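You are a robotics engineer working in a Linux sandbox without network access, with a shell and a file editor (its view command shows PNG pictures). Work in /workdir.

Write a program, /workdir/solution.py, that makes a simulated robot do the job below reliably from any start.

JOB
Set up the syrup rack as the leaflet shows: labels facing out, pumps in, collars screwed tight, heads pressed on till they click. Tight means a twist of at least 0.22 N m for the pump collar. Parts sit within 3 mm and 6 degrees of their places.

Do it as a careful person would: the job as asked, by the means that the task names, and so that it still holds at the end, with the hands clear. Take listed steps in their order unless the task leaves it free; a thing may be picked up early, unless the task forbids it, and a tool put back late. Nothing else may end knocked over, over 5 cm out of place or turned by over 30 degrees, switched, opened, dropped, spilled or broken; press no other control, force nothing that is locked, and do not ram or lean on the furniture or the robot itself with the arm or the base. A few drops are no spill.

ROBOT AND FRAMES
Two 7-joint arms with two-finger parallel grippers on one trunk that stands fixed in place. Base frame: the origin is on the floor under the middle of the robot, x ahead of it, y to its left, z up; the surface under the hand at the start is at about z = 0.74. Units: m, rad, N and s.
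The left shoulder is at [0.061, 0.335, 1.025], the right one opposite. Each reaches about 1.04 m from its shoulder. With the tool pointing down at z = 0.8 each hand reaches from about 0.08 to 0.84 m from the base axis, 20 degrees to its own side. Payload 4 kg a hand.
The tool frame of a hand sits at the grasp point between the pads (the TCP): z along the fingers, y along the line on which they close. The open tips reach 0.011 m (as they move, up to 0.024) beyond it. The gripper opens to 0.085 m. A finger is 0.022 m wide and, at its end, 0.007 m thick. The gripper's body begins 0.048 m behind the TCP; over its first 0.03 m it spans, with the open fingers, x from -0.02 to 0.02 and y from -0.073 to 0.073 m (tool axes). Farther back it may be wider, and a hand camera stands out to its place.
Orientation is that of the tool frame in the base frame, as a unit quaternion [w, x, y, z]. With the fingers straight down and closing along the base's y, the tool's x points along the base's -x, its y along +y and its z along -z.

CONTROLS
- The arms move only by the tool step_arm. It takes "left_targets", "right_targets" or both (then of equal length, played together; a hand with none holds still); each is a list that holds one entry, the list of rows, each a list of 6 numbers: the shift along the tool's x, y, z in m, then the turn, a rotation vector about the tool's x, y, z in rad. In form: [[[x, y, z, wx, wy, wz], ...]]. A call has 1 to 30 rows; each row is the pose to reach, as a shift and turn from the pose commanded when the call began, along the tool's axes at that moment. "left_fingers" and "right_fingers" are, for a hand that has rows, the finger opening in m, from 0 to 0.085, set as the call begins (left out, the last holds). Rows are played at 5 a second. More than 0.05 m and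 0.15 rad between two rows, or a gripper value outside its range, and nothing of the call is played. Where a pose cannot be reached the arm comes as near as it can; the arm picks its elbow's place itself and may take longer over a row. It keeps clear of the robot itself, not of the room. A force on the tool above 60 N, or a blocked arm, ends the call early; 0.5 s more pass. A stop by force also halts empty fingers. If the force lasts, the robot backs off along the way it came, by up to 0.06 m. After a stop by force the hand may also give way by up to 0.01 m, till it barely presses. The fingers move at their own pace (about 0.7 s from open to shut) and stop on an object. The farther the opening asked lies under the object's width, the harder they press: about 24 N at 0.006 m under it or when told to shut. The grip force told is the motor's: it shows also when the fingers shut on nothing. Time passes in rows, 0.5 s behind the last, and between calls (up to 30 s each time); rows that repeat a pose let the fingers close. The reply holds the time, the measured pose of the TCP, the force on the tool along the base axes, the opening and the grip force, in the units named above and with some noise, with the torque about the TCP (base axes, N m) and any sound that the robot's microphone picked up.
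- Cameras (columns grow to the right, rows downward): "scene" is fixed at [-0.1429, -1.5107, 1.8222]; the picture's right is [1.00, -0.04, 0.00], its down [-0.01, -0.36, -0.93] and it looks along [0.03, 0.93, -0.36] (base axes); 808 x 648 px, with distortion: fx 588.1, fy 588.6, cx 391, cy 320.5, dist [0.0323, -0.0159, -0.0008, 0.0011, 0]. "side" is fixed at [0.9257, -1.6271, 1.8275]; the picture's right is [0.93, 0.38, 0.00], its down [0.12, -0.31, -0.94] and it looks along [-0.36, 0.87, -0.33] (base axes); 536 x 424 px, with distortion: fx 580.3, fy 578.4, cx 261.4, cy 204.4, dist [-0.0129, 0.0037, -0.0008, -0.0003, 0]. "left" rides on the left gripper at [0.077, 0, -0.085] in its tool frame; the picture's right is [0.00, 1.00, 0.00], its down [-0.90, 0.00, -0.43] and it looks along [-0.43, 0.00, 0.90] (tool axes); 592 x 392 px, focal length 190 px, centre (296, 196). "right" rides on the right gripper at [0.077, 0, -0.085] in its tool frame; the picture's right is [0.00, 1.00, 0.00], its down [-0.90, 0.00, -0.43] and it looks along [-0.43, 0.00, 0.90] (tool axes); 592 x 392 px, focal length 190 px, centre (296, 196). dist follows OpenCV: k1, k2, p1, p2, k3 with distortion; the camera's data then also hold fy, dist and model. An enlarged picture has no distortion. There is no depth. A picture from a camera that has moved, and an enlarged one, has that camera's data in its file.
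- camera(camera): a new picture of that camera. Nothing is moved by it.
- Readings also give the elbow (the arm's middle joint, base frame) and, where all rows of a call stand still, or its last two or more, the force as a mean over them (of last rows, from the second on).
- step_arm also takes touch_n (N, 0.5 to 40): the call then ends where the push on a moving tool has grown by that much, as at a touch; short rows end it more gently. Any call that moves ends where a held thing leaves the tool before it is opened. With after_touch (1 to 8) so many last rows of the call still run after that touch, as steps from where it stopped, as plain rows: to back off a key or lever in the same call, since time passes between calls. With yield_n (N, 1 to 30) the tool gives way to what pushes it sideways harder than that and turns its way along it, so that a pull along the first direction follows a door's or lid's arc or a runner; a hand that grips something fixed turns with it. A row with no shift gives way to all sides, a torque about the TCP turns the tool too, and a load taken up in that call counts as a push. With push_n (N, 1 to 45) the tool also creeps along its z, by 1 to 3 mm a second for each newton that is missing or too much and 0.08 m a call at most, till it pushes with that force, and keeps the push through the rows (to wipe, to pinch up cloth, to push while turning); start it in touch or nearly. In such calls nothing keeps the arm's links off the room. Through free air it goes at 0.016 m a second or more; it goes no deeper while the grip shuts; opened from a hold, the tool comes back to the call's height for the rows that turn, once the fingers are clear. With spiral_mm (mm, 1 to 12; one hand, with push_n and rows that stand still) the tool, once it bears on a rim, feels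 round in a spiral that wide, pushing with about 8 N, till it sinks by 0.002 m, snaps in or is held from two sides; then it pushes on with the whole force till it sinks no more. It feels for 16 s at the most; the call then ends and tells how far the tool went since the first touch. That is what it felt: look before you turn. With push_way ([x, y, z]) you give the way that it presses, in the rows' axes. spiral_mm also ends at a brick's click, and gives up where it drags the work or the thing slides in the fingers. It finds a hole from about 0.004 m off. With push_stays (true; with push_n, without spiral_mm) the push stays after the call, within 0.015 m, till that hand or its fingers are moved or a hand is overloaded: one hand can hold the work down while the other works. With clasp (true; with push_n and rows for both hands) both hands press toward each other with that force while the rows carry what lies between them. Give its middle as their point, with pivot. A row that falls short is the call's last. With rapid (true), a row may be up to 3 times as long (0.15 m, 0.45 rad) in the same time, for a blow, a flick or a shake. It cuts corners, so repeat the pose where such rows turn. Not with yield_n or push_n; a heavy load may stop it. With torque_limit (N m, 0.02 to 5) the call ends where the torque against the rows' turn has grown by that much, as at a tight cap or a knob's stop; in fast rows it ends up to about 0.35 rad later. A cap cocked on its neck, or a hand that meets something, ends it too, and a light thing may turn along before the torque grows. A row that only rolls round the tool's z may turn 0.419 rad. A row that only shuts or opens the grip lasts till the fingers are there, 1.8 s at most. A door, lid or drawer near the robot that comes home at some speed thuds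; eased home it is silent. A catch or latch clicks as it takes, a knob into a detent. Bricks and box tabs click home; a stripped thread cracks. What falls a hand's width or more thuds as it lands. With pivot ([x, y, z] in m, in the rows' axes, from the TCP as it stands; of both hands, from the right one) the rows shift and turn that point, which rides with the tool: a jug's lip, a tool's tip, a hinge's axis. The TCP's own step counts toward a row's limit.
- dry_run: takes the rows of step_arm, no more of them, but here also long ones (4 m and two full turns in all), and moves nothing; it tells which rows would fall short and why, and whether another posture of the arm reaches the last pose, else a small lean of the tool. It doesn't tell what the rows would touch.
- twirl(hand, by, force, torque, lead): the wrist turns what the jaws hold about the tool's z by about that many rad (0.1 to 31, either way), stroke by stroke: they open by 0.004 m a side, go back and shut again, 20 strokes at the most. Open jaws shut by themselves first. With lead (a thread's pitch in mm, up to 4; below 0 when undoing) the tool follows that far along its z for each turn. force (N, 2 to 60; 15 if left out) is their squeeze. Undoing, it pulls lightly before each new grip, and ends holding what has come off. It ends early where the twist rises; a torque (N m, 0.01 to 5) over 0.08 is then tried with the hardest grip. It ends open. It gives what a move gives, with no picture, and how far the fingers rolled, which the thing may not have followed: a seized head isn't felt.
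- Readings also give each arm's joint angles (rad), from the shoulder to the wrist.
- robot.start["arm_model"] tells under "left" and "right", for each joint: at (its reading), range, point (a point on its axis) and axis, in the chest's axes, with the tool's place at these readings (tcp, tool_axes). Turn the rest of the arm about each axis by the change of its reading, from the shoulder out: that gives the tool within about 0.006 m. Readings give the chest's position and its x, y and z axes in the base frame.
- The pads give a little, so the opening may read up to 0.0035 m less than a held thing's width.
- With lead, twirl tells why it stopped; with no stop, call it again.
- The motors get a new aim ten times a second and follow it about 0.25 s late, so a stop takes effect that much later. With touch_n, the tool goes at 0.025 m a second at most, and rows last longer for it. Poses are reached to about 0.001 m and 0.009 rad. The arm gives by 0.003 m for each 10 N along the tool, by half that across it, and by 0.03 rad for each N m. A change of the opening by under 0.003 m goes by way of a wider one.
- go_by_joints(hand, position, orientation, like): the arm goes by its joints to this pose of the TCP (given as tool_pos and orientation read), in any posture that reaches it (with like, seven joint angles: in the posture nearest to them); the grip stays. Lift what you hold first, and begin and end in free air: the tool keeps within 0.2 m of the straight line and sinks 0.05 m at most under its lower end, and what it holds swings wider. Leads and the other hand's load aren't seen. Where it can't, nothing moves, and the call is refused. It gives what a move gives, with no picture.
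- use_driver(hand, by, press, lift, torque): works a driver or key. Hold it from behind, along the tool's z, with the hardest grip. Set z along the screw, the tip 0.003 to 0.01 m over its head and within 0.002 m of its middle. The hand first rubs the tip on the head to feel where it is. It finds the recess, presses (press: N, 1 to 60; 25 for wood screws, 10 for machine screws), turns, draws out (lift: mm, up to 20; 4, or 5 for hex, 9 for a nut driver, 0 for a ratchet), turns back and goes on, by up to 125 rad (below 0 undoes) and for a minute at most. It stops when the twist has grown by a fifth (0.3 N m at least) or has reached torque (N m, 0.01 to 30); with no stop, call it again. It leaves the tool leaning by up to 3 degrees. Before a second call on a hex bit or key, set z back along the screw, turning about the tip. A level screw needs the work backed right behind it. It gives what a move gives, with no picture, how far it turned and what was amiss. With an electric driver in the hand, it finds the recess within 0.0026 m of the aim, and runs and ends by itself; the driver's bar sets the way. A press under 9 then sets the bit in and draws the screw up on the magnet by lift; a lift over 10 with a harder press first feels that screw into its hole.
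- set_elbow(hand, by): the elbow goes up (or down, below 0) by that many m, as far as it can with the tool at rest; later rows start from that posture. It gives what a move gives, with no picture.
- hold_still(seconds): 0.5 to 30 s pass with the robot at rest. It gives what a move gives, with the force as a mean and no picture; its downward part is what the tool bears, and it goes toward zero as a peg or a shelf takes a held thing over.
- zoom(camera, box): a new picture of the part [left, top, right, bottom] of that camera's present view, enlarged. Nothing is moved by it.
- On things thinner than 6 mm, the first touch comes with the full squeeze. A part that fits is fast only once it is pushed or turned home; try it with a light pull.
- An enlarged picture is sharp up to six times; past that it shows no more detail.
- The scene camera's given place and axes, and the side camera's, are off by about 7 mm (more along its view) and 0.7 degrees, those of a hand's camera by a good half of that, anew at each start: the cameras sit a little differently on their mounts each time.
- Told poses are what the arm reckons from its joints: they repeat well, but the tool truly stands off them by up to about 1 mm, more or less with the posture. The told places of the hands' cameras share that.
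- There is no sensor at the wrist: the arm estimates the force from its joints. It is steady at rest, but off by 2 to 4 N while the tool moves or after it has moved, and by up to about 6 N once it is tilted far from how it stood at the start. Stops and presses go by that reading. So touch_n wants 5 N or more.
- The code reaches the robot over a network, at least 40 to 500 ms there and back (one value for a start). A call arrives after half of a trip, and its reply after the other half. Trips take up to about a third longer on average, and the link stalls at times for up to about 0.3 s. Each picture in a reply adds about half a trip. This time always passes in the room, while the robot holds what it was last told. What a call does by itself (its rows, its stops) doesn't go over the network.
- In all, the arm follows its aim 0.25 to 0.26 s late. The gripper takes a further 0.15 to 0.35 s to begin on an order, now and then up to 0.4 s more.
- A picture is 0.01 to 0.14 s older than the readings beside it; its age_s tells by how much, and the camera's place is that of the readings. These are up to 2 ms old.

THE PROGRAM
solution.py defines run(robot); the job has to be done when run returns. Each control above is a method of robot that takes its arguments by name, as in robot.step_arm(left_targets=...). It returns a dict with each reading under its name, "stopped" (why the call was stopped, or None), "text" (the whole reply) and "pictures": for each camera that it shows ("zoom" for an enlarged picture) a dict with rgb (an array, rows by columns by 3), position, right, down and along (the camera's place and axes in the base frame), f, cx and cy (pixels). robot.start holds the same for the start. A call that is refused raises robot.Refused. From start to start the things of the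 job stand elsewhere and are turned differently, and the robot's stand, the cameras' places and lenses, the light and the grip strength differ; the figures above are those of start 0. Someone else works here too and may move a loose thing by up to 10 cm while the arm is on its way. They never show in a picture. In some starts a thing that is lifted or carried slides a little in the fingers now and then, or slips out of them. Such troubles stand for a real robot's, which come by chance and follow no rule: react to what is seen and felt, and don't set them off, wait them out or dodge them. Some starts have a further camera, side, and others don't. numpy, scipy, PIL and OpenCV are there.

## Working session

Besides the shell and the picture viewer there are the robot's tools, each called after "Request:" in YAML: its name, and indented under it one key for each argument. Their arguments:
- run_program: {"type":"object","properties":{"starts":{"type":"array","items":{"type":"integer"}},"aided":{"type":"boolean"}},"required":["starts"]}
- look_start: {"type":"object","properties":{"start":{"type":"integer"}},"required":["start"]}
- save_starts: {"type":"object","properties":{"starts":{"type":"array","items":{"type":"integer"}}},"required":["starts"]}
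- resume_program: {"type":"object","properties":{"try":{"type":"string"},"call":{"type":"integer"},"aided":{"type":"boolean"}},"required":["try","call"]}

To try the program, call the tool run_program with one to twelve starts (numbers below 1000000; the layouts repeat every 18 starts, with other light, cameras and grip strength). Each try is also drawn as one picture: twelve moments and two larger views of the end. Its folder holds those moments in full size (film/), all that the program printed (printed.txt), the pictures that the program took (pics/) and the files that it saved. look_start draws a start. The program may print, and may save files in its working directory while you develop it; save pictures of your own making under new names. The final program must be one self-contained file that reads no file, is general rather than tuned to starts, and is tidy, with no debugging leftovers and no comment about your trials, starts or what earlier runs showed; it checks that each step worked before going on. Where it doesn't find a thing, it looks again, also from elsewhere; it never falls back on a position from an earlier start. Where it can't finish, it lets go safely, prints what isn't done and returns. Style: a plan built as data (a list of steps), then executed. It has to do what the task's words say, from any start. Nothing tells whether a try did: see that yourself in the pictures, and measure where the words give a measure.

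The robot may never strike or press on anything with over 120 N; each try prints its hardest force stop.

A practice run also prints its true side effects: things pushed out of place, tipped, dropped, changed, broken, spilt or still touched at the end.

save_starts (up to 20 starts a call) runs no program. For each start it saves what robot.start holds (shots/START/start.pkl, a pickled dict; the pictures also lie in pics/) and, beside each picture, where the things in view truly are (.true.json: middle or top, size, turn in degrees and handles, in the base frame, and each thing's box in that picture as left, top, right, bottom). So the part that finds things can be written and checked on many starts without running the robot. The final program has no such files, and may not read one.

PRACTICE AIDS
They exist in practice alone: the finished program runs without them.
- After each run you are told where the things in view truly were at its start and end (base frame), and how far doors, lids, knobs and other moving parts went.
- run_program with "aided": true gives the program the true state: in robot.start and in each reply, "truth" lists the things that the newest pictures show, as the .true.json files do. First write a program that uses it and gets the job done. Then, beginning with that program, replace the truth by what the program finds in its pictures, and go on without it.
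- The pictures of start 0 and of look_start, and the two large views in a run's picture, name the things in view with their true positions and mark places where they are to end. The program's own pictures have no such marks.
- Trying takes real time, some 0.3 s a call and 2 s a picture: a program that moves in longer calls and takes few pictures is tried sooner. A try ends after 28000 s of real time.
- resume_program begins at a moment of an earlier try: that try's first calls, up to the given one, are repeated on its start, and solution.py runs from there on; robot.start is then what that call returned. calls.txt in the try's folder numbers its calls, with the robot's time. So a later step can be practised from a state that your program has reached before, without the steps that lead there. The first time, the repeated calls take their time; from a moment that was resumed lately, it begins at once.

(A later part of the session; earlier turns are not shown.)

Request:
run_program:
  starts: [118,119,120,121,122,123,124,133]
  aided: true

```text
start 118: the program ran to its end; ended at 685 s after 441 calls; force stops 0; side effects: none; picture: runs/025_start118/film.png
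truly, at the start (base frame, m): caramel bottle middle [0.587, 0.297, 0.806], turned 177.0 degrees; pump stem middle [0.61, -0.265, 0.83], turned -90.0 degrees; caramel tag middle [0.485, -0.009, 0.763], turned -90.0 degrees; banana bottle middle [0.689, 0.296, 0.806], turned 33.0 degrees; pump stem middle [0.61, -0.325, 0.83], turned -90.0 degrees; banana tag middle [0.485, 0.147, 0.763], turned -90.0 degrees; cherry bottle middle [0.591, 0.422, 0.806], turned -48.0 degrees; pump stem middle [0.68, -0.265, 0.83], turned -90.0 degrees; cherry tag middle [0.485, -0.087, 0.763], turned -90.0 degrees; mint bottle middle [0.435, 0.225, 0.806], turned -126.0 degrees; pump stem middle [0.68, -0.325, 0.83], turned -90.0 degrees; mint tag middle [0.485, 0.069, 0.763], turned -90.0 degrees; pump collar middle [0.773, 0.411, 0.749], turned -165.0 degrees; pump head middle [0.379, -0.1, 0.752], turned 118.0 degrees; pump collar middle [0.365, 0.133, 0.749], turned -163.0 degrees; pump head middle [0.46, -0.333, 0.752], turned 60.0 degrees
truly, at the end (base frame, m): caramel bottle middle [0.587, 0.297, 0.806], turned 177.0 degrees; pump stem middle [0.61, -0.265, 0.83], turned -72.0 degrees; caramel tag middle [0.485, -0.009, 0.763], turned -90.0 degrees; banana bottle middle [0.708, 0.045, 0.812], turned -88.0 degrees; pump stem middle [0.708, 0.046, 0.841], turned -78.0 degrees; banana tag middle [0.485, 0.147, 0.763], turned -90.0 degrees; cherry bottle middle [0.708, -0.045, 0.812], turned -89.0 degrees; pump stem middle [0.677, -0.268, 0.862], turned -100.0 degrees; cherry tag middle [0.485, -0.087, 0.763], turned -90.0 degrees; mint bottle middle [0.435, 0.225, 0.806], turned -126.0 degrees; pump stem middle [0.708, -0.045, 0.841], turned -89.0 degrees; mint tag middle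 [0.485, 0.069, 0.763], turned -90.0 degrees; pump collar middle [0.708, 0.045, 0.875], turned -176.0 degrees; pump head middle [0.379, -0.1, 0.752], turned 118.0 degrees; pump collar middle [0.365, 0.133, 0.749], turned -163.0 degrees; pump head middle [0.46, -0.333, 0.752], turned 60.0 degrees
stem of the banana syrup: the stem slipped straight down
stem of the banana syrup: the stem is not where it was seen
stem of the banana syrup: the stem slipped straight down
stem of the banana syrup: the stem is not where it was seen
head of the banana syrup: the head is askew
The rack is set up.

start 119: the program ran to its end; ended at 931 s after 494 calls; force stops 0; side effects: none; picture: runs/025_start119/film.png
truly, at the start (base frame, m): caramel bottle middle [0.59, 0.318, 0.806], turned -48.0 degrees; pump stem middle [0.61, -0.165, 0.83], turned -90.0 degrees; caramel tag middle [0.485, 0.091, 0.763], turned -90.0 degrees; banana bottle middle [0.6, 0.528, 0.806], turned 35.0 degrees; pump stem middle [0.61, -0.225, 0.83], turned -90.0 degrees; banana tag middle [0.485, 0.247, 0.763], turned -90.0 degrees; cherry bottle middle [0.714, 0.42, 0.806], turned -15.0 degrees; pump stem middle [0.68, -0.165, 0.83], turned -90.0 degrees; cherry tag middle [0.485, 0.013, 0.763], turned -90.0 degrees; mint bottle middle [0.602, 0.414, 0.806], turned -109.0 degrees; pump stem middle [0.68, -0.225, 0.83], turned -90.0 degrees; mint tag middle [0.485, 0.169, 0.763], turned -90.0 degrees; pump collar middle [0.38, 0.23, 0.749], turned -89.0 degrees; pump head middle [0.394, 0.144, 0.752], turned 93.0 degrees; pump collar middle [0.557, 0.037, 0.749], turned -169.0 degrees; pump head middle [0.377, -0.036, 0.752], turned 23.0 degrees
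truly, at the end (base frame, m): caramel bottle middle [0.59, 0.318, 0.806], turned -48.0 degrees; pump stem middle [0.708, 0.145, 0.841], turned -75.0 degrees; caramel tag middle [0.485, 0.091, 0.763], turned -90.0 degrees; banana bottle middle [0.708, 0.145, 0.812], turned -90.0 degrees; pump stem middle [0.61, -0.225, 0.83], turned -90.0 degrees; banana tag middle [0.485, 0.247, 0.763], turned -90.0 degrees; cherry bottle middle [0.707, 0.054, 0.812], turned -90.0 degrees; pump stem middle [0.68, -0.169, 0.862], turned -8.0 degrees; cherry tag middle [0.485, 0.013, 0.763], turned -90.0 degrees; mint bottle middle [0.602, 0.414, 0.806], turned -109.0 degrees; pump stem middle [0.707, 0.054, 0.841], turned 117.0 degrees; mint tag middle [0.485, 0.169, 0.763], turned -90.0 degrees; pump collar middle [0.38, 0.23, 0.749], turned -89.0 degrees; pump head middle [0.394, 0.144, 0.752], turned 93.0 degrees; pump collar middle [0.557, 0.037, 0.749], turned -169.0 degrees; pump head middle [0.377, -0.036, 0.752], turned 23.0 degrees
stem of the banana syrup: the stem slipped straight down
stem of the banana syrup: the stem is not where it was seen
stem of the banana syrup: the stem slipped straight down
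stem of the banana syrup: the stem has caught in its hole
stem of the cherry syrup: the stem does not go in
Not done: capped

start 120: the program ran to its end; ended at 613 s after 336 calls; force stops 0; side effects: none; picture: runs/025_start120/film.png
truly, at the start (base frame, m): caramel bottle middle [0.537, 0.279, 0.806], turned 66.0 degrees; pump stem middle [0.61, -0.215, 0.83], turned -90.0 degrees; caramel tag middle [0.485, 0.041, 0.763], turned -90.0 degrees; banana bottle middle [0.703, 0.328, 0.806], turned -137.0 degrees; pump stem middle [0.61, -0.275, 0.83], turned -90.0 degrees; banana tag middle [0.485, 0.197, 0.763], turned -90.0 degrees; cherry bottle middle [0.486, 0.401, 0.806], turned -153.0 degrees; pump stem middle [0.68, -0.215, 0.83], turned -90.0 degrees; cherry tag middle [0.485, -0.037, 0.763], turned -90.0 degrees; mint bottle middle [0.718, 0.465, 0.806], turned -150.0 degrees; pump stem middle [0.68, -0.275, 0.83], turned -90.0 degrees; mint tag middle [0.485, 0.119, 0.763], turned -90.0 degrees; pump collar middle [0.331, 0.233, 0.749], turned -4.0 degrees; pump head middle [0.429, -0.147, 0.752], turned -61.0 degrees; pump collar middle [0.555, -0.131, 0.749], turned 70.0 degrees; pump head middle [0.525, -0.263, 0.752], turned -116.0 degrees
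truly, at the end (base frame, m): caramel bottle middle [0.537, 0.279, 0.806], turned 66.0 degrees; pump stem middle [0.612, -0.217, 0.859], turned -83.0 degrees; caramel tag middle [0.485, 0.041, 0.763], turned -90.0 degrees; banana bottle middle [0.708, 0.095, 0.812], turned -92.0 degrees; pump stem middle [0.61, -0.275, 0.83], turned -90.0 degrees; banana tag middle [0.485, 0.197, 0.763], turned -90.0 degrees; cherry bottle middle [0.708, 0.005, 0.812], turned -91.0 degrees; pump stem middle [0.709, 0.005, 0.841], turned -91.0 degrees; cherry tag middle [0.485, -0.037, 0.763], turned -90.0 degrees; mint bottle middle [0.718, 0.465, 0.806], turned -150.0 degrees; pump stem middle [0.707, 0.095, 0.841], turned -72.0 degrees; mint tag middle [0.485, 0.119, 0.763], turned -90.0 degrees; pump collar middle [0.331, 0.233, 0.749], turned -4.0 degrees; pump head middle [0.429, -0.147, 0.752], turned -61.0 degrees; pump collar middle [0.708, 0.095, 0.875], turned 58.0 degrees; pump head middle [0.693, 0.095, 0.926], turned -90.0 degrees
stem of the banana syrup: the stem slipped straight down
stem of the banana syrup: the stem is not where it was seen
stem of the banana syrup: the stem slipped straight down
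head of the banana syrup: the head is askew
The rack is set up.

start 121: the program ran to its end; ended at 540 s after 359 calls; force stops 0; side effects: none; picture: runs/025_start121/film.png
truly, at the start (base frame, m): caramel bottle middle [0.514, 0.304, 0.806], turned 74.0 degrees; pump stem middle [0.66, -0.265, 0.83], turned -90.0 degrees; caramel tag middle [0.535, -0.009, 0.763], turned -90.0 degrees; banana bottle middle [0.709, 0.329, 0.806], turned 70.0 degrees; pump stem middle [0.66, -0.325, 0.83], turned -90.0 degrees; banana tag middle [0.535, 0.147, 0.763], turned -90.0 degrees; cherry bottle middle [0.523, 0.433, 0.806], turned 154.0 degrees; pump stem middle [0.73, -0.265, 0.83], turned -90.0 degrees; cherry tag middle [0.535, -0.087, 0.763], turned -90.0 degrees; mint bottle middle [0.611, 0.233, 0.806], turned 81.0 degrees; pump stem middle [0.73, -0.325, 0.83], turned -90.0 degrees; mint tag middle [0.535, 0.069, 0.763], turned -90.0 degrees; pump collar middle [0.619, 0.056, 0.749], turned 167.0 degrees; pump head middle [0.609, -0.031, 0.752], turned 21.0 degrees; pump collar middle [0.842, 0.265, 0.749], turned -40.0 degrees; pump head middle [0.452, -0.075, 0.752], turned -23.0 degrees
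truly, at the end (base frame, m): caramel bottle middle [0.514, 0.304, 0.806], turned 74.0 degrees; pump stem middle [0.758, 0.045, 0.841], turned -53.0 degrees; caramel tag middle [0.535, -0.009, 0.763], turned -90.0 degrees; banana bottle middle [0.758, 0.045, 0.812], turned -88.0 degrees; pump stem middle [0.66, -0.325, 0.83], turned -90.0 degrees; banana tag middle [0.535, 0.147, 0.763], turned -90.0 degrees; cherry bottle middle [0.758, -0.046, 0.812], turned -90.0 degrees; pump stem middle [0.728, -0.264, 0.867], turned -105.0 degrees; cherry tag middle [0.535, -0.087, 0.763], turned -90.0 degrees; mint bottle middle [0.611, 0.233, 0.806], turned 81.0 degrees; pump stem middle [0.758, -0.046, 0.841], turned -90.0 degrees; mint tag middle [0.535, 0.069, 0.763], turned -90.0 degrees; pump collar middle [0.619, 0.056, 0.749], turned 167.0 degrees; pump head middle [0.609, -0.031, 0.752], turned 21.0 degrees; pump collar middle [0.758, 0.045, 0.875], turned -53.0 degrees; pump head middle [0.452, -0.075, 0.752], turned -23.0 degrees
stem of the banana syrup: the stem slipped straight down
stem of the cherry syrup: the stem slipped straight down
stem of the cherry syrup: the stem is not where it was seen
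The rack is set up.

start 122: the program ran to its end; ended at 981 s after 546 calls; force stops 2, the hardest at 69 N; side effects: none; picture: runs/025_start122/film.png
truly, at the start (base frame, m): caramel bottle middle [0.636, 0.383, 0.806], turned -128.0 degrees; pump stem middle [0.66, -0.215, 0.83], turned -90.0 degrees; caramel tag middle [0.535, 0.041, 0.763], turned -90.0 degrees; banana bottle middle [0.598, 0.199, 0.806], turned 121.0 degrees; pump stem middle [0.66, -0.275, 0.83], turned -90.0 degrees; banana tag middle [0.535, 0.197, 0.763], turned -90.0 degrees; cherry bottle middle [0.77, 0.542, 0.806], turned -120.0 degrees; pump stem middle [0.73, -0.215, 0.83], turned -90.0 degrees; cherry tag middle [0.535, -0.037, 0.763], turned -90.0 degrees; mint bottle middle [0.629, 0.108, 0.806], turned -42.0 degrees; pump stem middle [0.73, -0.275, 0.83], turned -90.0 degrees; mint tag middle [0.535, 0.119, 0.763], turned -90.0 degrees; pump collar middle [0.879, 0.33, 0.749], turned -161.0 degrees; pump head middle [0.6, -0.251, 0.752], turned -5.0 degrees; pump collar middle [0.429, 0.099, 0.749], turned 105.0 degrees; pump head middle [0.611, 0.013, 0.752], turned -121.0 degrees
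truly, at the end (base frame, m): caramel bottle middle [0.636, 0.383, 0.806], turned -128.0 degrees; pump stem middle [0.66, -0.214, 0.83], turned -78.0 degrees; caramel tag middle [0.535, 0.041, 0.763], turned -90.0 degrees; banana bottle middle [0.758, 0.094, 0.812], turned -90.0 degrees; pump stem middle [0.758, 0.094, 0.841], turned -69.0 degrees; banana tag middle [0.535, 0.197, 0.763], turned -90.0 degrees; cherry bottle middle [0.759, 0.005, 0.813], turned -90.0 degrees; pump stem middle [0.727, -0.182, 0.882], turned -90.0 degrees; cherry tag middle [0.535, -0.037, 0.763], turned -90.0 degrees; mint bottle middle [0.629, 0.108, 0.806], turned -42.0 degrees; pump stem middle [0.731, -0.275, 0.83], turned -102.0 degrees; mint tag middle [0.535, 0.119, 0.763], turned -90.0 degrees; pump collar middle [0.879, 0.33, 0.749], turned -161.0 degrees; pump head middle [0.6, -0.251, 0.752], turned -5.0 degrees; pump collar middle [0.429, 0.099, 0.749], turned 105.0 degrees; pump head middle [0.611, 0.013, 0.752], turned -121.0 degrees
stem of the banana syrup: the stem slipped straight down
stem of the banana syrup: the stem was not gripped
stem of the banana syrup: the stem slipped straight down
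stem of the banana syrup: the stem is not where it was seen
stem of the cherry syrup: the stem was not gripped
Not done: capped

start 123: the program ran to its end; ended at 510 s after 289 calls; force stops 0; side effects: none; picture: runs/025_start123/film.png
truly, at the start (base frame, m): caramel bottle middle [0.674, 0.333, 0.806], turned 87.0 degrees; pump stem middle [0.61, -0.215, 0.83], turned -90.0 degrees; caramel tag middle [0.485, 0.041, 0.763], turned -90.0 degrees; banana bottle middle [0.58, 0.376, 0.806], turned -29.0 degrees; pump stem middle [0.61, -0.275, 0.83], turned -90.0 degrees; banana tag middle [0.485, 0.197, 0.763], turned -90.0 degrees; cherry bottle middle [0.578, 0.473, 0.806], turned 2.0 degrees; pump stem middle [0.68, -0.215, 0.83], turned -90.0 degrees; cherry tag middle [0.485, -0.037, 0.763], turned -90.0 degrees; mint bottle middle [0.461, 0.458, 0.806], turned -78.0 degrees; pump stem middle [0.68, -0.275, 0.83], turned -90.0 degrees; mint tag middle [0.485, 0.119, 0.763], turned -90.0 degrees; pump collar middle [0.56, 0.166, 0.749], turned 79.0 degrees; pump head middle [0.554, -0.168, 0.752], turned 158.0 degrees; pump collar middle [0.353, 0.205, 0.749], turned 95.0 degrees; pump head middle [0.484, -0.143, 0.752], turned 150.0 degrees
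truly, at the end (base frame, m): caramel bottle middle [0.674, 0.333, 0.806], turned 87.0 degrees; pump stem middle [0.708, 0.095, 0.841], turned -71.0 degrees; caramel tag middle [0.485, 0.041, 0.763], turned -90.0 degrees; banana bottle middle [0.708, 0.095, 0.812], turned -91.0 degrees; pump stem middle [0.61, -0.275, 0.83], turned -90.0 degrees; banana tag middle [0.485, 0.197, 0.763], turned -90.0 degrees; cherry bottle middle [0.709, 0.006, 0.812], turned -90.0 degrees; pump stem middle [0.709, 0.006, 0.841], turned -97.0 degrees; cherry tag middle [0.485, -0.037, 0.763], turned -90.0 degrees; mint bottle middle [0.461, 0.458, 0.806], turned -78.0 degrees; pump stem middle [0.68, -0.275, 0.83], turned -90.0 degrees; mint tag middle [0.485, 0.119, 0.763], turned -90.0 degrees; pump collar middle [0.708, 0.095, 0.875], turned 17.0 degrees; pump head middle [0.554, -0.168, 0.752], turned 158.0 degrees; pump collar middle [0.353, 0.205, 0.749], turned 95.0 degrees; pump head middle [0.484, -0.143, 0.752], turned 150.0 degrees
stem of the banana syrup: the stem slipped straight down
stem of the cherry syrup: the stem slipped straight down
head of the banana syrup: the head is askew
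The rack is set up.

start 124: the program ran to its end; ended at 654 s after 402 calls; force stops 0; side effects: none; picture: runs/025_start124/film.png
truly, at the start (base frame, m): caramel bottle middle [0.456, 0.118, 0.806], turned 114.0 degrees; pump stem middle [0.66, -0.265, 0.83], turned -90.0 degrees; caramel tag middle [0.535, -0.009, 0.763], turned -90.0 degrees; banana bottle middle [0.44, 0.226, 0.806], turned 49.0 degrees; pump stem middle [0.66, -0.325, 0.83], turned -90.0 degrees; banana tag middle [0.535, 0.147, 0.763], turned -90.0 degrees; cherry bottle middle [0.675, 0.35, 0.806], turned 36.0 degrees; pump stem middle [0.73, -0.265, 0.83], turned -90.0 degrees; cherry tag middle [0.535, -0.087, 0.763], turned -90.0 degrees; mint bottle middle [0.846, 0.47, 0.806], turned -80.0 degrees; pump stem middle [0.73, -0.325, 0.83], turned -90.0 degrees; mint tag middle [0.535, 0.069, 0.763], turned -90.0 degrees; pump collar middle [0.701, 0.269, 0.749], turned -24.0 degrees; pump head middle [0.592, 0.218, 0.752], turned 11.0 degrees; pump collar middle [0.616, -0.043, 0.749], turned 128.0 degrees; pump head middle [0.464, -0.164, 0.752], turned 20.0 degrees
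truly, at the end (base frame, m): caramel bottle middle [0.456, 0.118, 0.806], turned 114.0 degrees; pump stem middle [0.659, -0.264, 0.83], turned -72.0 degrees; caramel tag middle [0.535, -0.009, 0.763], turned -90.0 degrees; banana bottle middle [0.758, 0.046, 0.812], turned -89.0 degrees; pump stem middle [0.759, 0.046, 0.841], turned -91.0 degrees; banana tag middle [0.535, 0.147, 0.763], turned -90.0 degrees; cherry bottle middle [0.759, -0.045, 0.812], turned -90.0 degrees; pump stem middle [0.73, -0.265, 0.83], turned -90.0 degrees; cherry tag middle [0.535, -0.087, 0.763], turned -90.0 degrees; mint bottle middle [0.846, 0.47, 0.806], turned -80.0 degrees; pump stem middle [0.759, -0.044, 0.841], turned -40.0 degrees; mint tag middle [0.535, 0.069, 0.763], turned -90.0 degrees; pump collar middle [0.701, 0.269, 0.749], turned -24.0 degrees; pump head middle [0.744, 0.046, 0.926], turned -90.0 degrees; pump collar middle [0.603, -0.13, 0.749], turned 126.0 degrees; pump head middle [0.464, -0.164, 0.752], turned 20.0 degrees
stem of the banana syrup: the stem slipped straight down
stem of the banana syrup: the stem is blocked
stem of the banana syrup: the stem is blocked
collar of the banana syrup: the collar is not where it was seen
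The rack is set up.

start 133: the program ran to its end; ended at 611 s after 329 calls; force stops 0; side effects: none; picture: runs/025_start133/film.png
truly, at the start (base frame, m): caramel bottle middle [0.404, 0.102, 0.806], turned -109.0 degrees; pump stem middle [0.66, -0.265, 0.83], turned -90.0 degrees; caramel tag middle [0.535, -0.009, 0.763], turned -90.0 degrees; banana bottle middle [0.548, 0.329, 0.806], turned 104.0 degrees; pump stem middle [0.66, -0.325, 0.83], turned -90.0 degrees; banana tag middle [0.535, 0.147, 0.763], turned -90.0 degrees; cherry bottle middle [0.61, 0.089, 0.806], turned -55.0 degrees; pump stem middle [0.73, -0.265, 0.83], turned -90.0 degrees; cherry tag middle [0.535, -0.087, 0.763], turned -90.0 degrees; mint bottle middle [0.657, 0.249, 0.806], turned 141.0 degrees; pump stem middle [0.73, -0.325, 0.83], turned -90.0 degrees; mint tag middle [0.535, 0.069, 0.763], turned -90.0 degrees; pump collar middle [0.824, 0.375, 0.749], turned -60.0 degrees; pump head middle [0.608, -0.014, 0.752], turned 57.0 degrees; pump collar middle [0.424, -0.083, 0.749], turned 99.0 degrees; pump head middle [0.39, -0.255, 0.752], turned 152.0 degrees
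truly, at the end (base frame, m): caramel bottle middle [0.404, 0.102, 0.806], turned -109.0 degrees; pump stem middle [0.759, -0.044, 0.841], turned -80.0 degrees; caramel tag middle [0.535, -0.009, 0.763], turned -90.0 degrees; banana bottle middle [0.759, 0.045, 0.812], turned -89.0 degrees; pump stem middle [0.66, -0.325, 0.83], turned -90.0 degrees; banana tag middle [0.535, 0.147, 0.763], turned -90.0 degrees; cherry bottle middle [0.758, -0.044, 0.812], turned -90.0 degrees; pump stem middle [0.73, -0.269, 0.863], turned -89.0 degrees; cherry tag middle [0.535, -0.087, 0.763], turned -90.0 degrees; mint bottle middle [0.657, 0.249, 0.806], turned 141.0 degrees; pump stem middle [0.758, 0.045, 0.841], turned -125.0 degrees; mint tag middle [0.535, 0.069, 0.763], turned -90.0 degrees; pump collar middle [0.759, 0.045, 0.875], turned -82.0 degrees; pump head middle [0.608, -0.014, 0.752], turned 57.0 degrees; pump collar middle [0.424, -0.083, 0.749], turned 99.0 degrees; pump head middle [0.39, -0.255, 0.752], turned 152.0 degrees
stem of the banana syrup: the stem slipped straight down
stem of the cherry syrup: the stem slipped straight down
stem of the cherry syrup: the stem is not where it was seen
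head of the banana syrup: the head is askew
The rack is set up.
```

```bash
cd /workdir; for r in runs/025_*; do echo == $r; grep -E "DROP|CAUGHT|SETBACK|ASKEW|STEP|EXAMINE|ADD" $r/log.txt | cut -c1-110 | tr -s ' ' | tr '\n' ';' | sed 's/ of the//g; s/ syrup//g'; echo; done; cat src/20_vision.py | sed -n 1,400p | grep -n "^def \|^class "
```

```text
== runs/025_start118
 STEP 0 bottle banana call 36; STEP 1 bottle cherry call 56; STEP 2 stem banana call 74; DROP 0.06512722607361535 [-0.3573 6.6951 0. ]; SETBACK the stem slipped straight down; CAUGHT False (0.6794 -0.2638 0.8768 y0 t5.4); SETBACK the stem is not where it was seen; EXAMINE stem None [ 0.746 -0.271 0.755]; EXAMINE stem None [ 0.929 -0.195 0.755]; EXAMINE stem None [ 0.685 -0.196 0.755]; EXAMINE stem None [ 0.836 -0.338 0.755]; EXAMINE stem None [ 0.506 -0.309 0.755]; EXAMINE stem None [ 0.936 -0.182 0.755]; EXAMINE stem None [ 0.69 -0.196 0.755]; EXAMINE stem None [0.361 0.139 0.765]; EXAMINE stem None [0.931 0.203 0.755]; EXAMINE stem None [0.692 0.192 0.755]; EXAMINE stem None [0.926 0.208 0.755]; EXAMINE stem None [0.429 0.349 0.755]; EXAMINE stem None [0.688 0.195 0.755]; DROP 0.05279034962619214 [5.7694 1.0464 0. ]; SETBACK the stem slipped straight down; CAUGHT False (0.6089 -0.2664 0.8738 y0 t10.9); SETBACK the stem is not where it was seen; EXAMINE stem None [ 0.783 -0.307 0.755]; EXAMINE stem None [ 0.927 -0.195 0.755]; EXAMINE stem None [ 0.83 -0.353 0.755]; EXAMINE stem None [ 0.507 -0.307 0.755]; EXAMINE stem None [ 0.936 -0.181 0.755]; EXAMINE stem None [ 0.689 -0.196 0.755]; EXAMINE stem None [0.359 0.14 0.765]; EXAMINE stem None [0.931 0.204 0.755]; EXAMINE stem None [0.691 0.192 0.755]; EXAMINE stem None [0.928 0.207 0.755]; EXAMINE stem None [ 0.691 -0.196 0.755]; EXAMINE stem None [0.428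 0.348 0.755]; EXAMINE stem None [0.689 0.194 0.755]; STEP 3 stem cherry call 321; STEP 4 collar banana call 339; STEP 5 head banana call 402; ASKEW -14.0; SETBACK the head is askew;
== runs/025_start119
 STEP 0 bottle banana call 39; STEP 1 bottle cherry call 58; STEP 2 stem banana call 78; DROP 0.09561040070462516 [-3.1831 -2.8563 0. ]; SETBACK the stem slipped straight down; CAUGHT False (0.6791 -0.1654 0.8645 y-0 t12.7); SETBACK the stem is not where it was seen; EXAMINE stem None [ 0.331 -0.201 0.755]; EXAMINE stem None [ 0.912 -0.103 0.755]; EXAMINE stem None [ 0.716 -0.123 0.755]; EXAMINE stem None [ 0.846 -0.215 0.755]; EXAMINE stem None [ 0.479 -0.209 0.755]; EXAMINE stem None [ 0.928 -0.091 0.755]; EXAMINE stem None [ 0.689 -0.097 0.755]; EXAMINE stem None [ 0.751 -0.122 0.755]; EXAMINE stem None [0.336 0.209 0.755]; EXAMINE stem None [0.941 0.295 0.755]; EXAMINE stem None [0.556 0.362 0.755]; EXAMINE stem None [0.691 0.291 0.755]; EXAMINE stem None [0.936 0.303 0.755]; EXAMINE stem None [0.422 0.429 0.755]; EXAMINE stem None [0.688 0.293 0.755]; DROP 0.047475713086998265 [10.866 2.7468 0. ]; SETBACK the stem slipped straight down; CAUGHT True (0.6107 -0.1772 0.8942 y-0 t21.7); SETBACK the stem has caught in its hole; STEP 3 stem cherry call 218; SETBACK the stem does not go in; SETBACK something is under the stem; EXAMINE stem None [ 0.476 -0.14 0.755]; ADD stem(0.4688 -0.1311 0.7533 y143 t84.9); EXAMINE stem None [0.643 0.277 0.78 ]; EXAMINE stem None [ 0.797 -0.128 0.755]; EXAMINE stem None [ 0.833 -0.206 0.755]; EXAMINE stem None [ 0.485 -0.208 0.755]; EXAMINE stem None [ 0.929 -0.091 0.755]; EXAMINE stem None [ 0.498 -0.273 0.755]; EXAMINE stem None [ 0.899 -0.099 0.755]; EXAMINE stem None [0.336 0.209 0.755]; EXAMINE stem None [0.942 0.294 0.755]; EXAMINE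 stem None [0.555 0.362 0.755]; EXAMINE stem None [0.691 0.291 0.755]; EXAMINE stem None [0.933 0.303 0.755]; EXAMINE stem None [ 0.691 -0.096 0.755]; EXAMINE stem None [0.424 0.435 0.755]; EXAMINE stem None [0.688 0.293 0.755]; STEP 4 collar banana call 389; STEP 5 head banana call 467; ASKEW -14.0;
== runs/025_start120
 STEP 0 bottle banana call 39; STEP 1 bottle cherry call 58; STEP 2 stem banana call 79; DROP 0.06073535966666975 [-1.671 -3.9581 -0. ]; SETBACK the stem slipped straight down; CAUGHT False (0.6107 -0.2136 0.8618 y0 t16.0); SETBACK the stem is not where it was seen; EXAMINE stem None [ 0.93 -0.14 0.755]; EXAMINE stem None [0.727 0.227 0.78 ]; EXAMINE stem None [ 0.493 -0.244 0.755]; EXAMINE stem None [ 0.942 -0.125 0.755]; EXAMINE stem None [ 0.69 -0.147 0.755]; EXAMINE stem None [ 0.59 -0.171 0.755]; EXAMINE stem None [0.323 0.162 0.755]; EXAMINE stem None [0.538 0.355 0.755]; EXAMINE stem None [0.941 0.262 0.755]; EXAMINE stem None [0.766 0.028 0.755]; EXAMINE stem None [0.933 0.27 0.755]; EXAMINE stem None [ 0.692 -0.146 0.755]; EXAMINE stem None [0.767 0.027 0.755]; EXAMINE stem None [0.419 0.389 0.755]; EXAMINE stem None [0.69 0.244 0.755]; DROP 0.0655527257552469 [ 1.6708 -6.4785 -0. ]; SETBACK the stem slipped straight down; STEP 3 stem cherry call 216; STEP 4 collar banana call 234; STEP 5 head banana call 295; ASKEW 12.000000000000002; SETBACK the head is askew;
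== runs/025_start121
 STEP 0 bottle banana call 38; STEP 1 bottle cherry call 60; STEP 2 stem banana call 81; DROP 0.06075830533065231 [-2.3862 4.5841 0. ]; SETBACK the stem slipped straight down; STEP 3 stem cherry call 110; DROP 0.09976992728232535 [3.6124 8.3732 0. ]; SETBACK the stem slipped straight down; CAUGHT False (0.7277 -0.2638 0.8753 y0 t13.8); SETBACK the stem is not where it was seen; EXAMINE stem None [ 0.355 -0.294 0.755]; EXAMINE stem None [ 0.815 -0.293 0.755]; EXAMINE stem None [ 0.733 -0.196 0.755]; EXAMINE stem None [ 0.885 -0.344 0.755]; EXAMINE stem None [ 0.512 -0.317 0.755]; EXAMINE stem None [ 0.972 -0.246 0.755]; EXAMINE stem None [ 0.738 -0.197 0.755]; EXAMINE stem None [ 0.857 -0.272 0.755]; EXAMINE stem None [ 0.972 -0.248 0.755]; EXAMINE stem None [0.378 0.094 0.755]; EXAMINE stem None [0.983 0.148 0.755]; EXAMINE stem None [0.741 0.193 0.755]; EXAMINE stem None [0.318 0.386 0.755]; EXAMINE stem None [0.981 0.169 0.755]; EXAMINE stem None [0.738 0.195 0.755]; EXAMINE stem None [0.47 0.345 0.755]; STEP 4 collar banana call 253; STEP 5 head banana call 320; ASKEW -9.0;
== runs/025_start122
 STEP 0 bottle banana call 36; STEP 1 bottle cherry call 59; STEP 2 stem banana call 79; DROP 0.07485168669909698 [ 1.6875 6.945 -0. ]; SETBACK the stem slipped straight down; SETBACK the stem was not gripped; EXAMINE stem None [0.791 0.256 0.755]; EXAMINE stem None [ 0.521 -0.245 0.755]; EXAMINE stem None [ 0.993 -0.147 0.755]; EXAMINE stem None [ 0.739 -0.146 0.755]; EXAMINE stem None [ 0.98 -0.156 0.755]; EXAMINE stem None [0.388 0.163 0.755]; EXAMINE stem None [0.985 0.243 0.755]; EXAMINE stem None [0.818 0.001 0.755]; EXAMINE stem None [0.741 0.242 0.755]; EXAMINE stem None [0.314 0.472 0.755]; EXAMINE stem None [0.973 0.255 0.755]; EXAMINE stem None [0.647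 0.031 0.755]; EXAMINE stem None [ 0.741 -0.145 0.755]; EXAMINE stem None [0.818 0.118 0.755]; EXAMINE stem None [0.477 0.401 0.755]; EXAMINE stem None [0.738 0.244 0.755]; DROP 0.09938121840641506 [ 4.555 -0.4677 0. ]; SETBACK the stem slipped straight down; CAUGHT False (0.7280 -0.2068 0.9108 y-0 t4.7); SETBACK the stem is not where it was seen; EXAMINE stem None [ 0.368 -0.229 0.755]; EXAMINE stem None [ 0.734 -0.145 0.755]; EXAMINE stem None [ 0.865 -0.334 0.755]; EXAMINE stem None [ 0.521 -0.249 0.755]; EXAMINE stem None [ 0.991 -0.147 0.755]; EXAMINE stem None [ 0.736 -0.15 0.755]; EXAMINE stem None [ 0.978 -0.156 0.755]; EXAMINE stem None [0.388 0.161 0.755]; EXAMINE stem None [0.985 0.243 0.755]; EXAMINE stem None [0.818 0.025 0.755]; EXAMINE stem None [0.741 0.242 0.755]; EXAMINE stem None [0.315 0.474 0.755]; EXAMINE stem None [0.974 0.254 0.755]; EXAMINE stem None [0.648 0.031 0.755]; EXAMINE stem None [0.817 0.122 0.755]; EXAMINE stem None [0.476 0.403 0.755]; EXAMINE stem None [0.738 0.243 0.755]; STEP 3 stem cherry call 327; SETBACK the stem was not gripped; SETBACK stopped in row 3 (left hand): the force on the tool passed its limit at 67 N (the readings are fro; SETBACK stopped in row 2 (left hand): the force on the tool passed its limit at 69 N (the readings are fro; SETBACK stopped in row 5 (left hand): the held thing left the tool; the commanded pose is now the measured; EXAMINE stem None [ 0.781 -0.106 0.78 ]; EXAMINE stem None [ 0.979 -0.156 0.755]; EXAMINE stem None [0.388 0.157 0.755]; EXAMINE stem None [0.986 0.243 0.755]; EXAMINE stem None [0.818 0.022 0.755]; EXAMINE stem None [0.741 0.242 0.755]; EXAMINE stem None [0.315 0.474 0.755]; EXAMINE stem None [0.982 0.254 0.755]; EXAMINE stem None [0.651 0.034 0.755]; EXAMINE stem None [ 0.648 -0.122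 0.755]; EXAMINE stem None [ 0.994 -0.15 0.755]; EXAMINE stem None [ 0.741 -0.145 0.755]; EXAMINE stem None [0.473 0.407 0.755]; EXAMINE stem None [0.737 0.244 0.755]; EXAMINE stem None [ 0.856 -0.199 0.755]; EXAMINE stem None [ 0.52 -0.245 0.755]; EXAMINE stem None [ 0.992 -0.147 0.755]; EXAMINE stem None [ 0.679 -0.141 0.755]; EXAMINE stem None [ 0.781 -0.106 0.78 ]; EXAMINE stem None [ 0.978 -0.156 0.755]; EXAMINE stem None [0.385 0.153 0.755]; EXAMINE stem None [0.985 0.243 0.755]; EXAMINE stem None [0.817 0.024 0.755]; EXAMINE stem None [0.741 0.242 0.755]; EXAMINE stem None [0.316 0.474 0.755]; EXAMINE stem None [0.982 0.253 0.755]; EXAMINE stem None [0.648 0.031 0.755]; EXAMINE stem None [ 0.65 -0.122 0.755]; EXAMINE stem None [ 0.741 -0.145 0.755]; EXAMINE stem None [0.477 0.407 0.755]; EXAMINE stem None [0.737 0.243 0.755]; EXAMINE stem None [ 0.857 -0.2 0.755]; STEP 3 stem cherry call 535; EXAMINE stem None [ 0.521 -0.247 0.755]; EXAMINE stem None [ 0.992 -0.147 0.755];
== runs/025_start123
 STEP 0 bottle banana call 38; STEP 1 bottle cherry call 57; STEP 2 stem banana call 76; DROP 0.050014680765510314 [-2.8967 5.9643 -0. ]; SETBACK the stem slipped straight down; STEP 3 stem cherry call 104; DROP 0.0515613426146897 [-9.7822 0.407 -0. ]; SETBACK the stem slipped straight down; STEP 4 collar banana call 135; STEP 5 head banana call 251; ASKEW 25.0; SETBACK the head is askew;
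== runs/025_start124
 STEP 0 bottle banana call 32; STEP 1 bottle cherry call 53; STEP 2 stem banana call 78; DROP 0.07614771600754762 [1.0002 6.1162 0. ]; SETBACK the stem slipped straight down; SETBACK the stem is blocked; EXAMINE stem None [ 0.975 -0.19 0.755]; EXAMINE stem None [0.791 0.21 0.755]; EXAMINE stem None [ 0.526 -0.303 0.755]; EXAMINE stem None [ 0.989 -0.176 0.755]; EXAMINE stem None [ 0.739 -0.195 0.755]; EXAMINE stem None [0.981 0.211 0.755]; EXAMINE stem None [0.669 0.3 0.755]; EXAMINE stem None [0.74 0.193 0.755]; EXAMINE stem None [0.979 0.217 0.755]; EXAMINE stem None [ 0.742 -0.194 0.755]; EXAMINE stem None [0.489 0.354 0.755]; EXAMINE stem None [0.736 0.195 0.755]; SETBACK the stem is blocked; EXAMINE stem None [ 0.377 -0.286 0.755]; EXAMINE stem None [ 0.973 -0.189 0.755]; EXAMINE stem None [ 0.735 -0.195 0.755]; EXAMINE stem None [ 0.53 -0.302 0.755]; EXAMINE stem None [ 0.987 -0.176 0.755]; EXAMINE stem None [ 0.74 -0.195 0.755]; EXAMINE stem None [0.981 0.211 0.755]; EXAMINE stem None [0.669 0.301 0.755]; EXAMINE stem None [0.74 0.193 0.755]; EXAMINE stem None [0.978 0.216 0.755]; EXAMINE stem None [0.489 0.351 0.755]; EXAMINE stem None [0.737 0.194 0.755]; STEP 3 stem cherry call 270; STEP 4 collar banana call 289; SETBACK the collar is not where it was seen; EXAMINE collar None [ 0.602 -0.131 0.755]; ADD collar(0.6029 -0.1289 0.7400 y160 t0.0); STEP 5 head banana call 363; ASKEW -9.0;
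== runs/025_start133
 STEP 0 bottle banana call 33; STEP 1 bottle cherry call 54; STEP 2 stem banana call 73; DROP 0.05971402812741776 [ 4.4112 0.6038 -0. ]; SETBACK the stem slipped straight down; STEP 3 stem cherry call 103; DROP 0.0797023967611784 [-10.4429 0.3258 -0. ]; SETBACK the stem slipped straight down; CAUGHT False (0.7272 -0.2672 0.8592 y-0 t2.4); SETBACK the stem is not where it was seen; EXAMINE stem None [ 0.98 -0.179 0.755]; EXAMINE stem None [ 0.764 -0.216 0.755]; EXAMINE stem None [ 0.386 -0.32 0.755]; EXAMINE stem None [ 0.888 -0.303 0.755]; EXAMINE stem None [ 0.548 -0.316 0.755]; EXAMINE stem None [ 0.997 -0.165 0.755]; EXAMINE stem None [ 0.74 -0.197 0.755]; EXAMINE stem None [ 0.8 -0.204 0.755]; EXAMINE stem None [0.626 0.31 0.755]; EXAMINE stem None [0.984 0.224 0.755]; EXAMINE stem None [ 0.815 -0.023 0.755]; EXAMINE stem None [0.983 0.223 0.755]; EXAMINE stem None [0.431 0.34 0.755]; EXAMINE stem None [0.739 0.195 0.755]; STEP 4 collar banana call 228; STEP 5 head banana call 291; ASKEW -14.0; SETBACK the head is askew;
17:def mounted(mount):
21:class View:
65:def sample(image, pixels, how=cv2.INTER_LINEAR):
72:def peaks(strength, offsets, weight=1.0):
82:def best_shift(strength, offsets, jacobian, spread, count=500):
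96:def robust_step(jacobian, misses, weights, offset, spread, scale):
106:def calibrate_mount(pictures):
```

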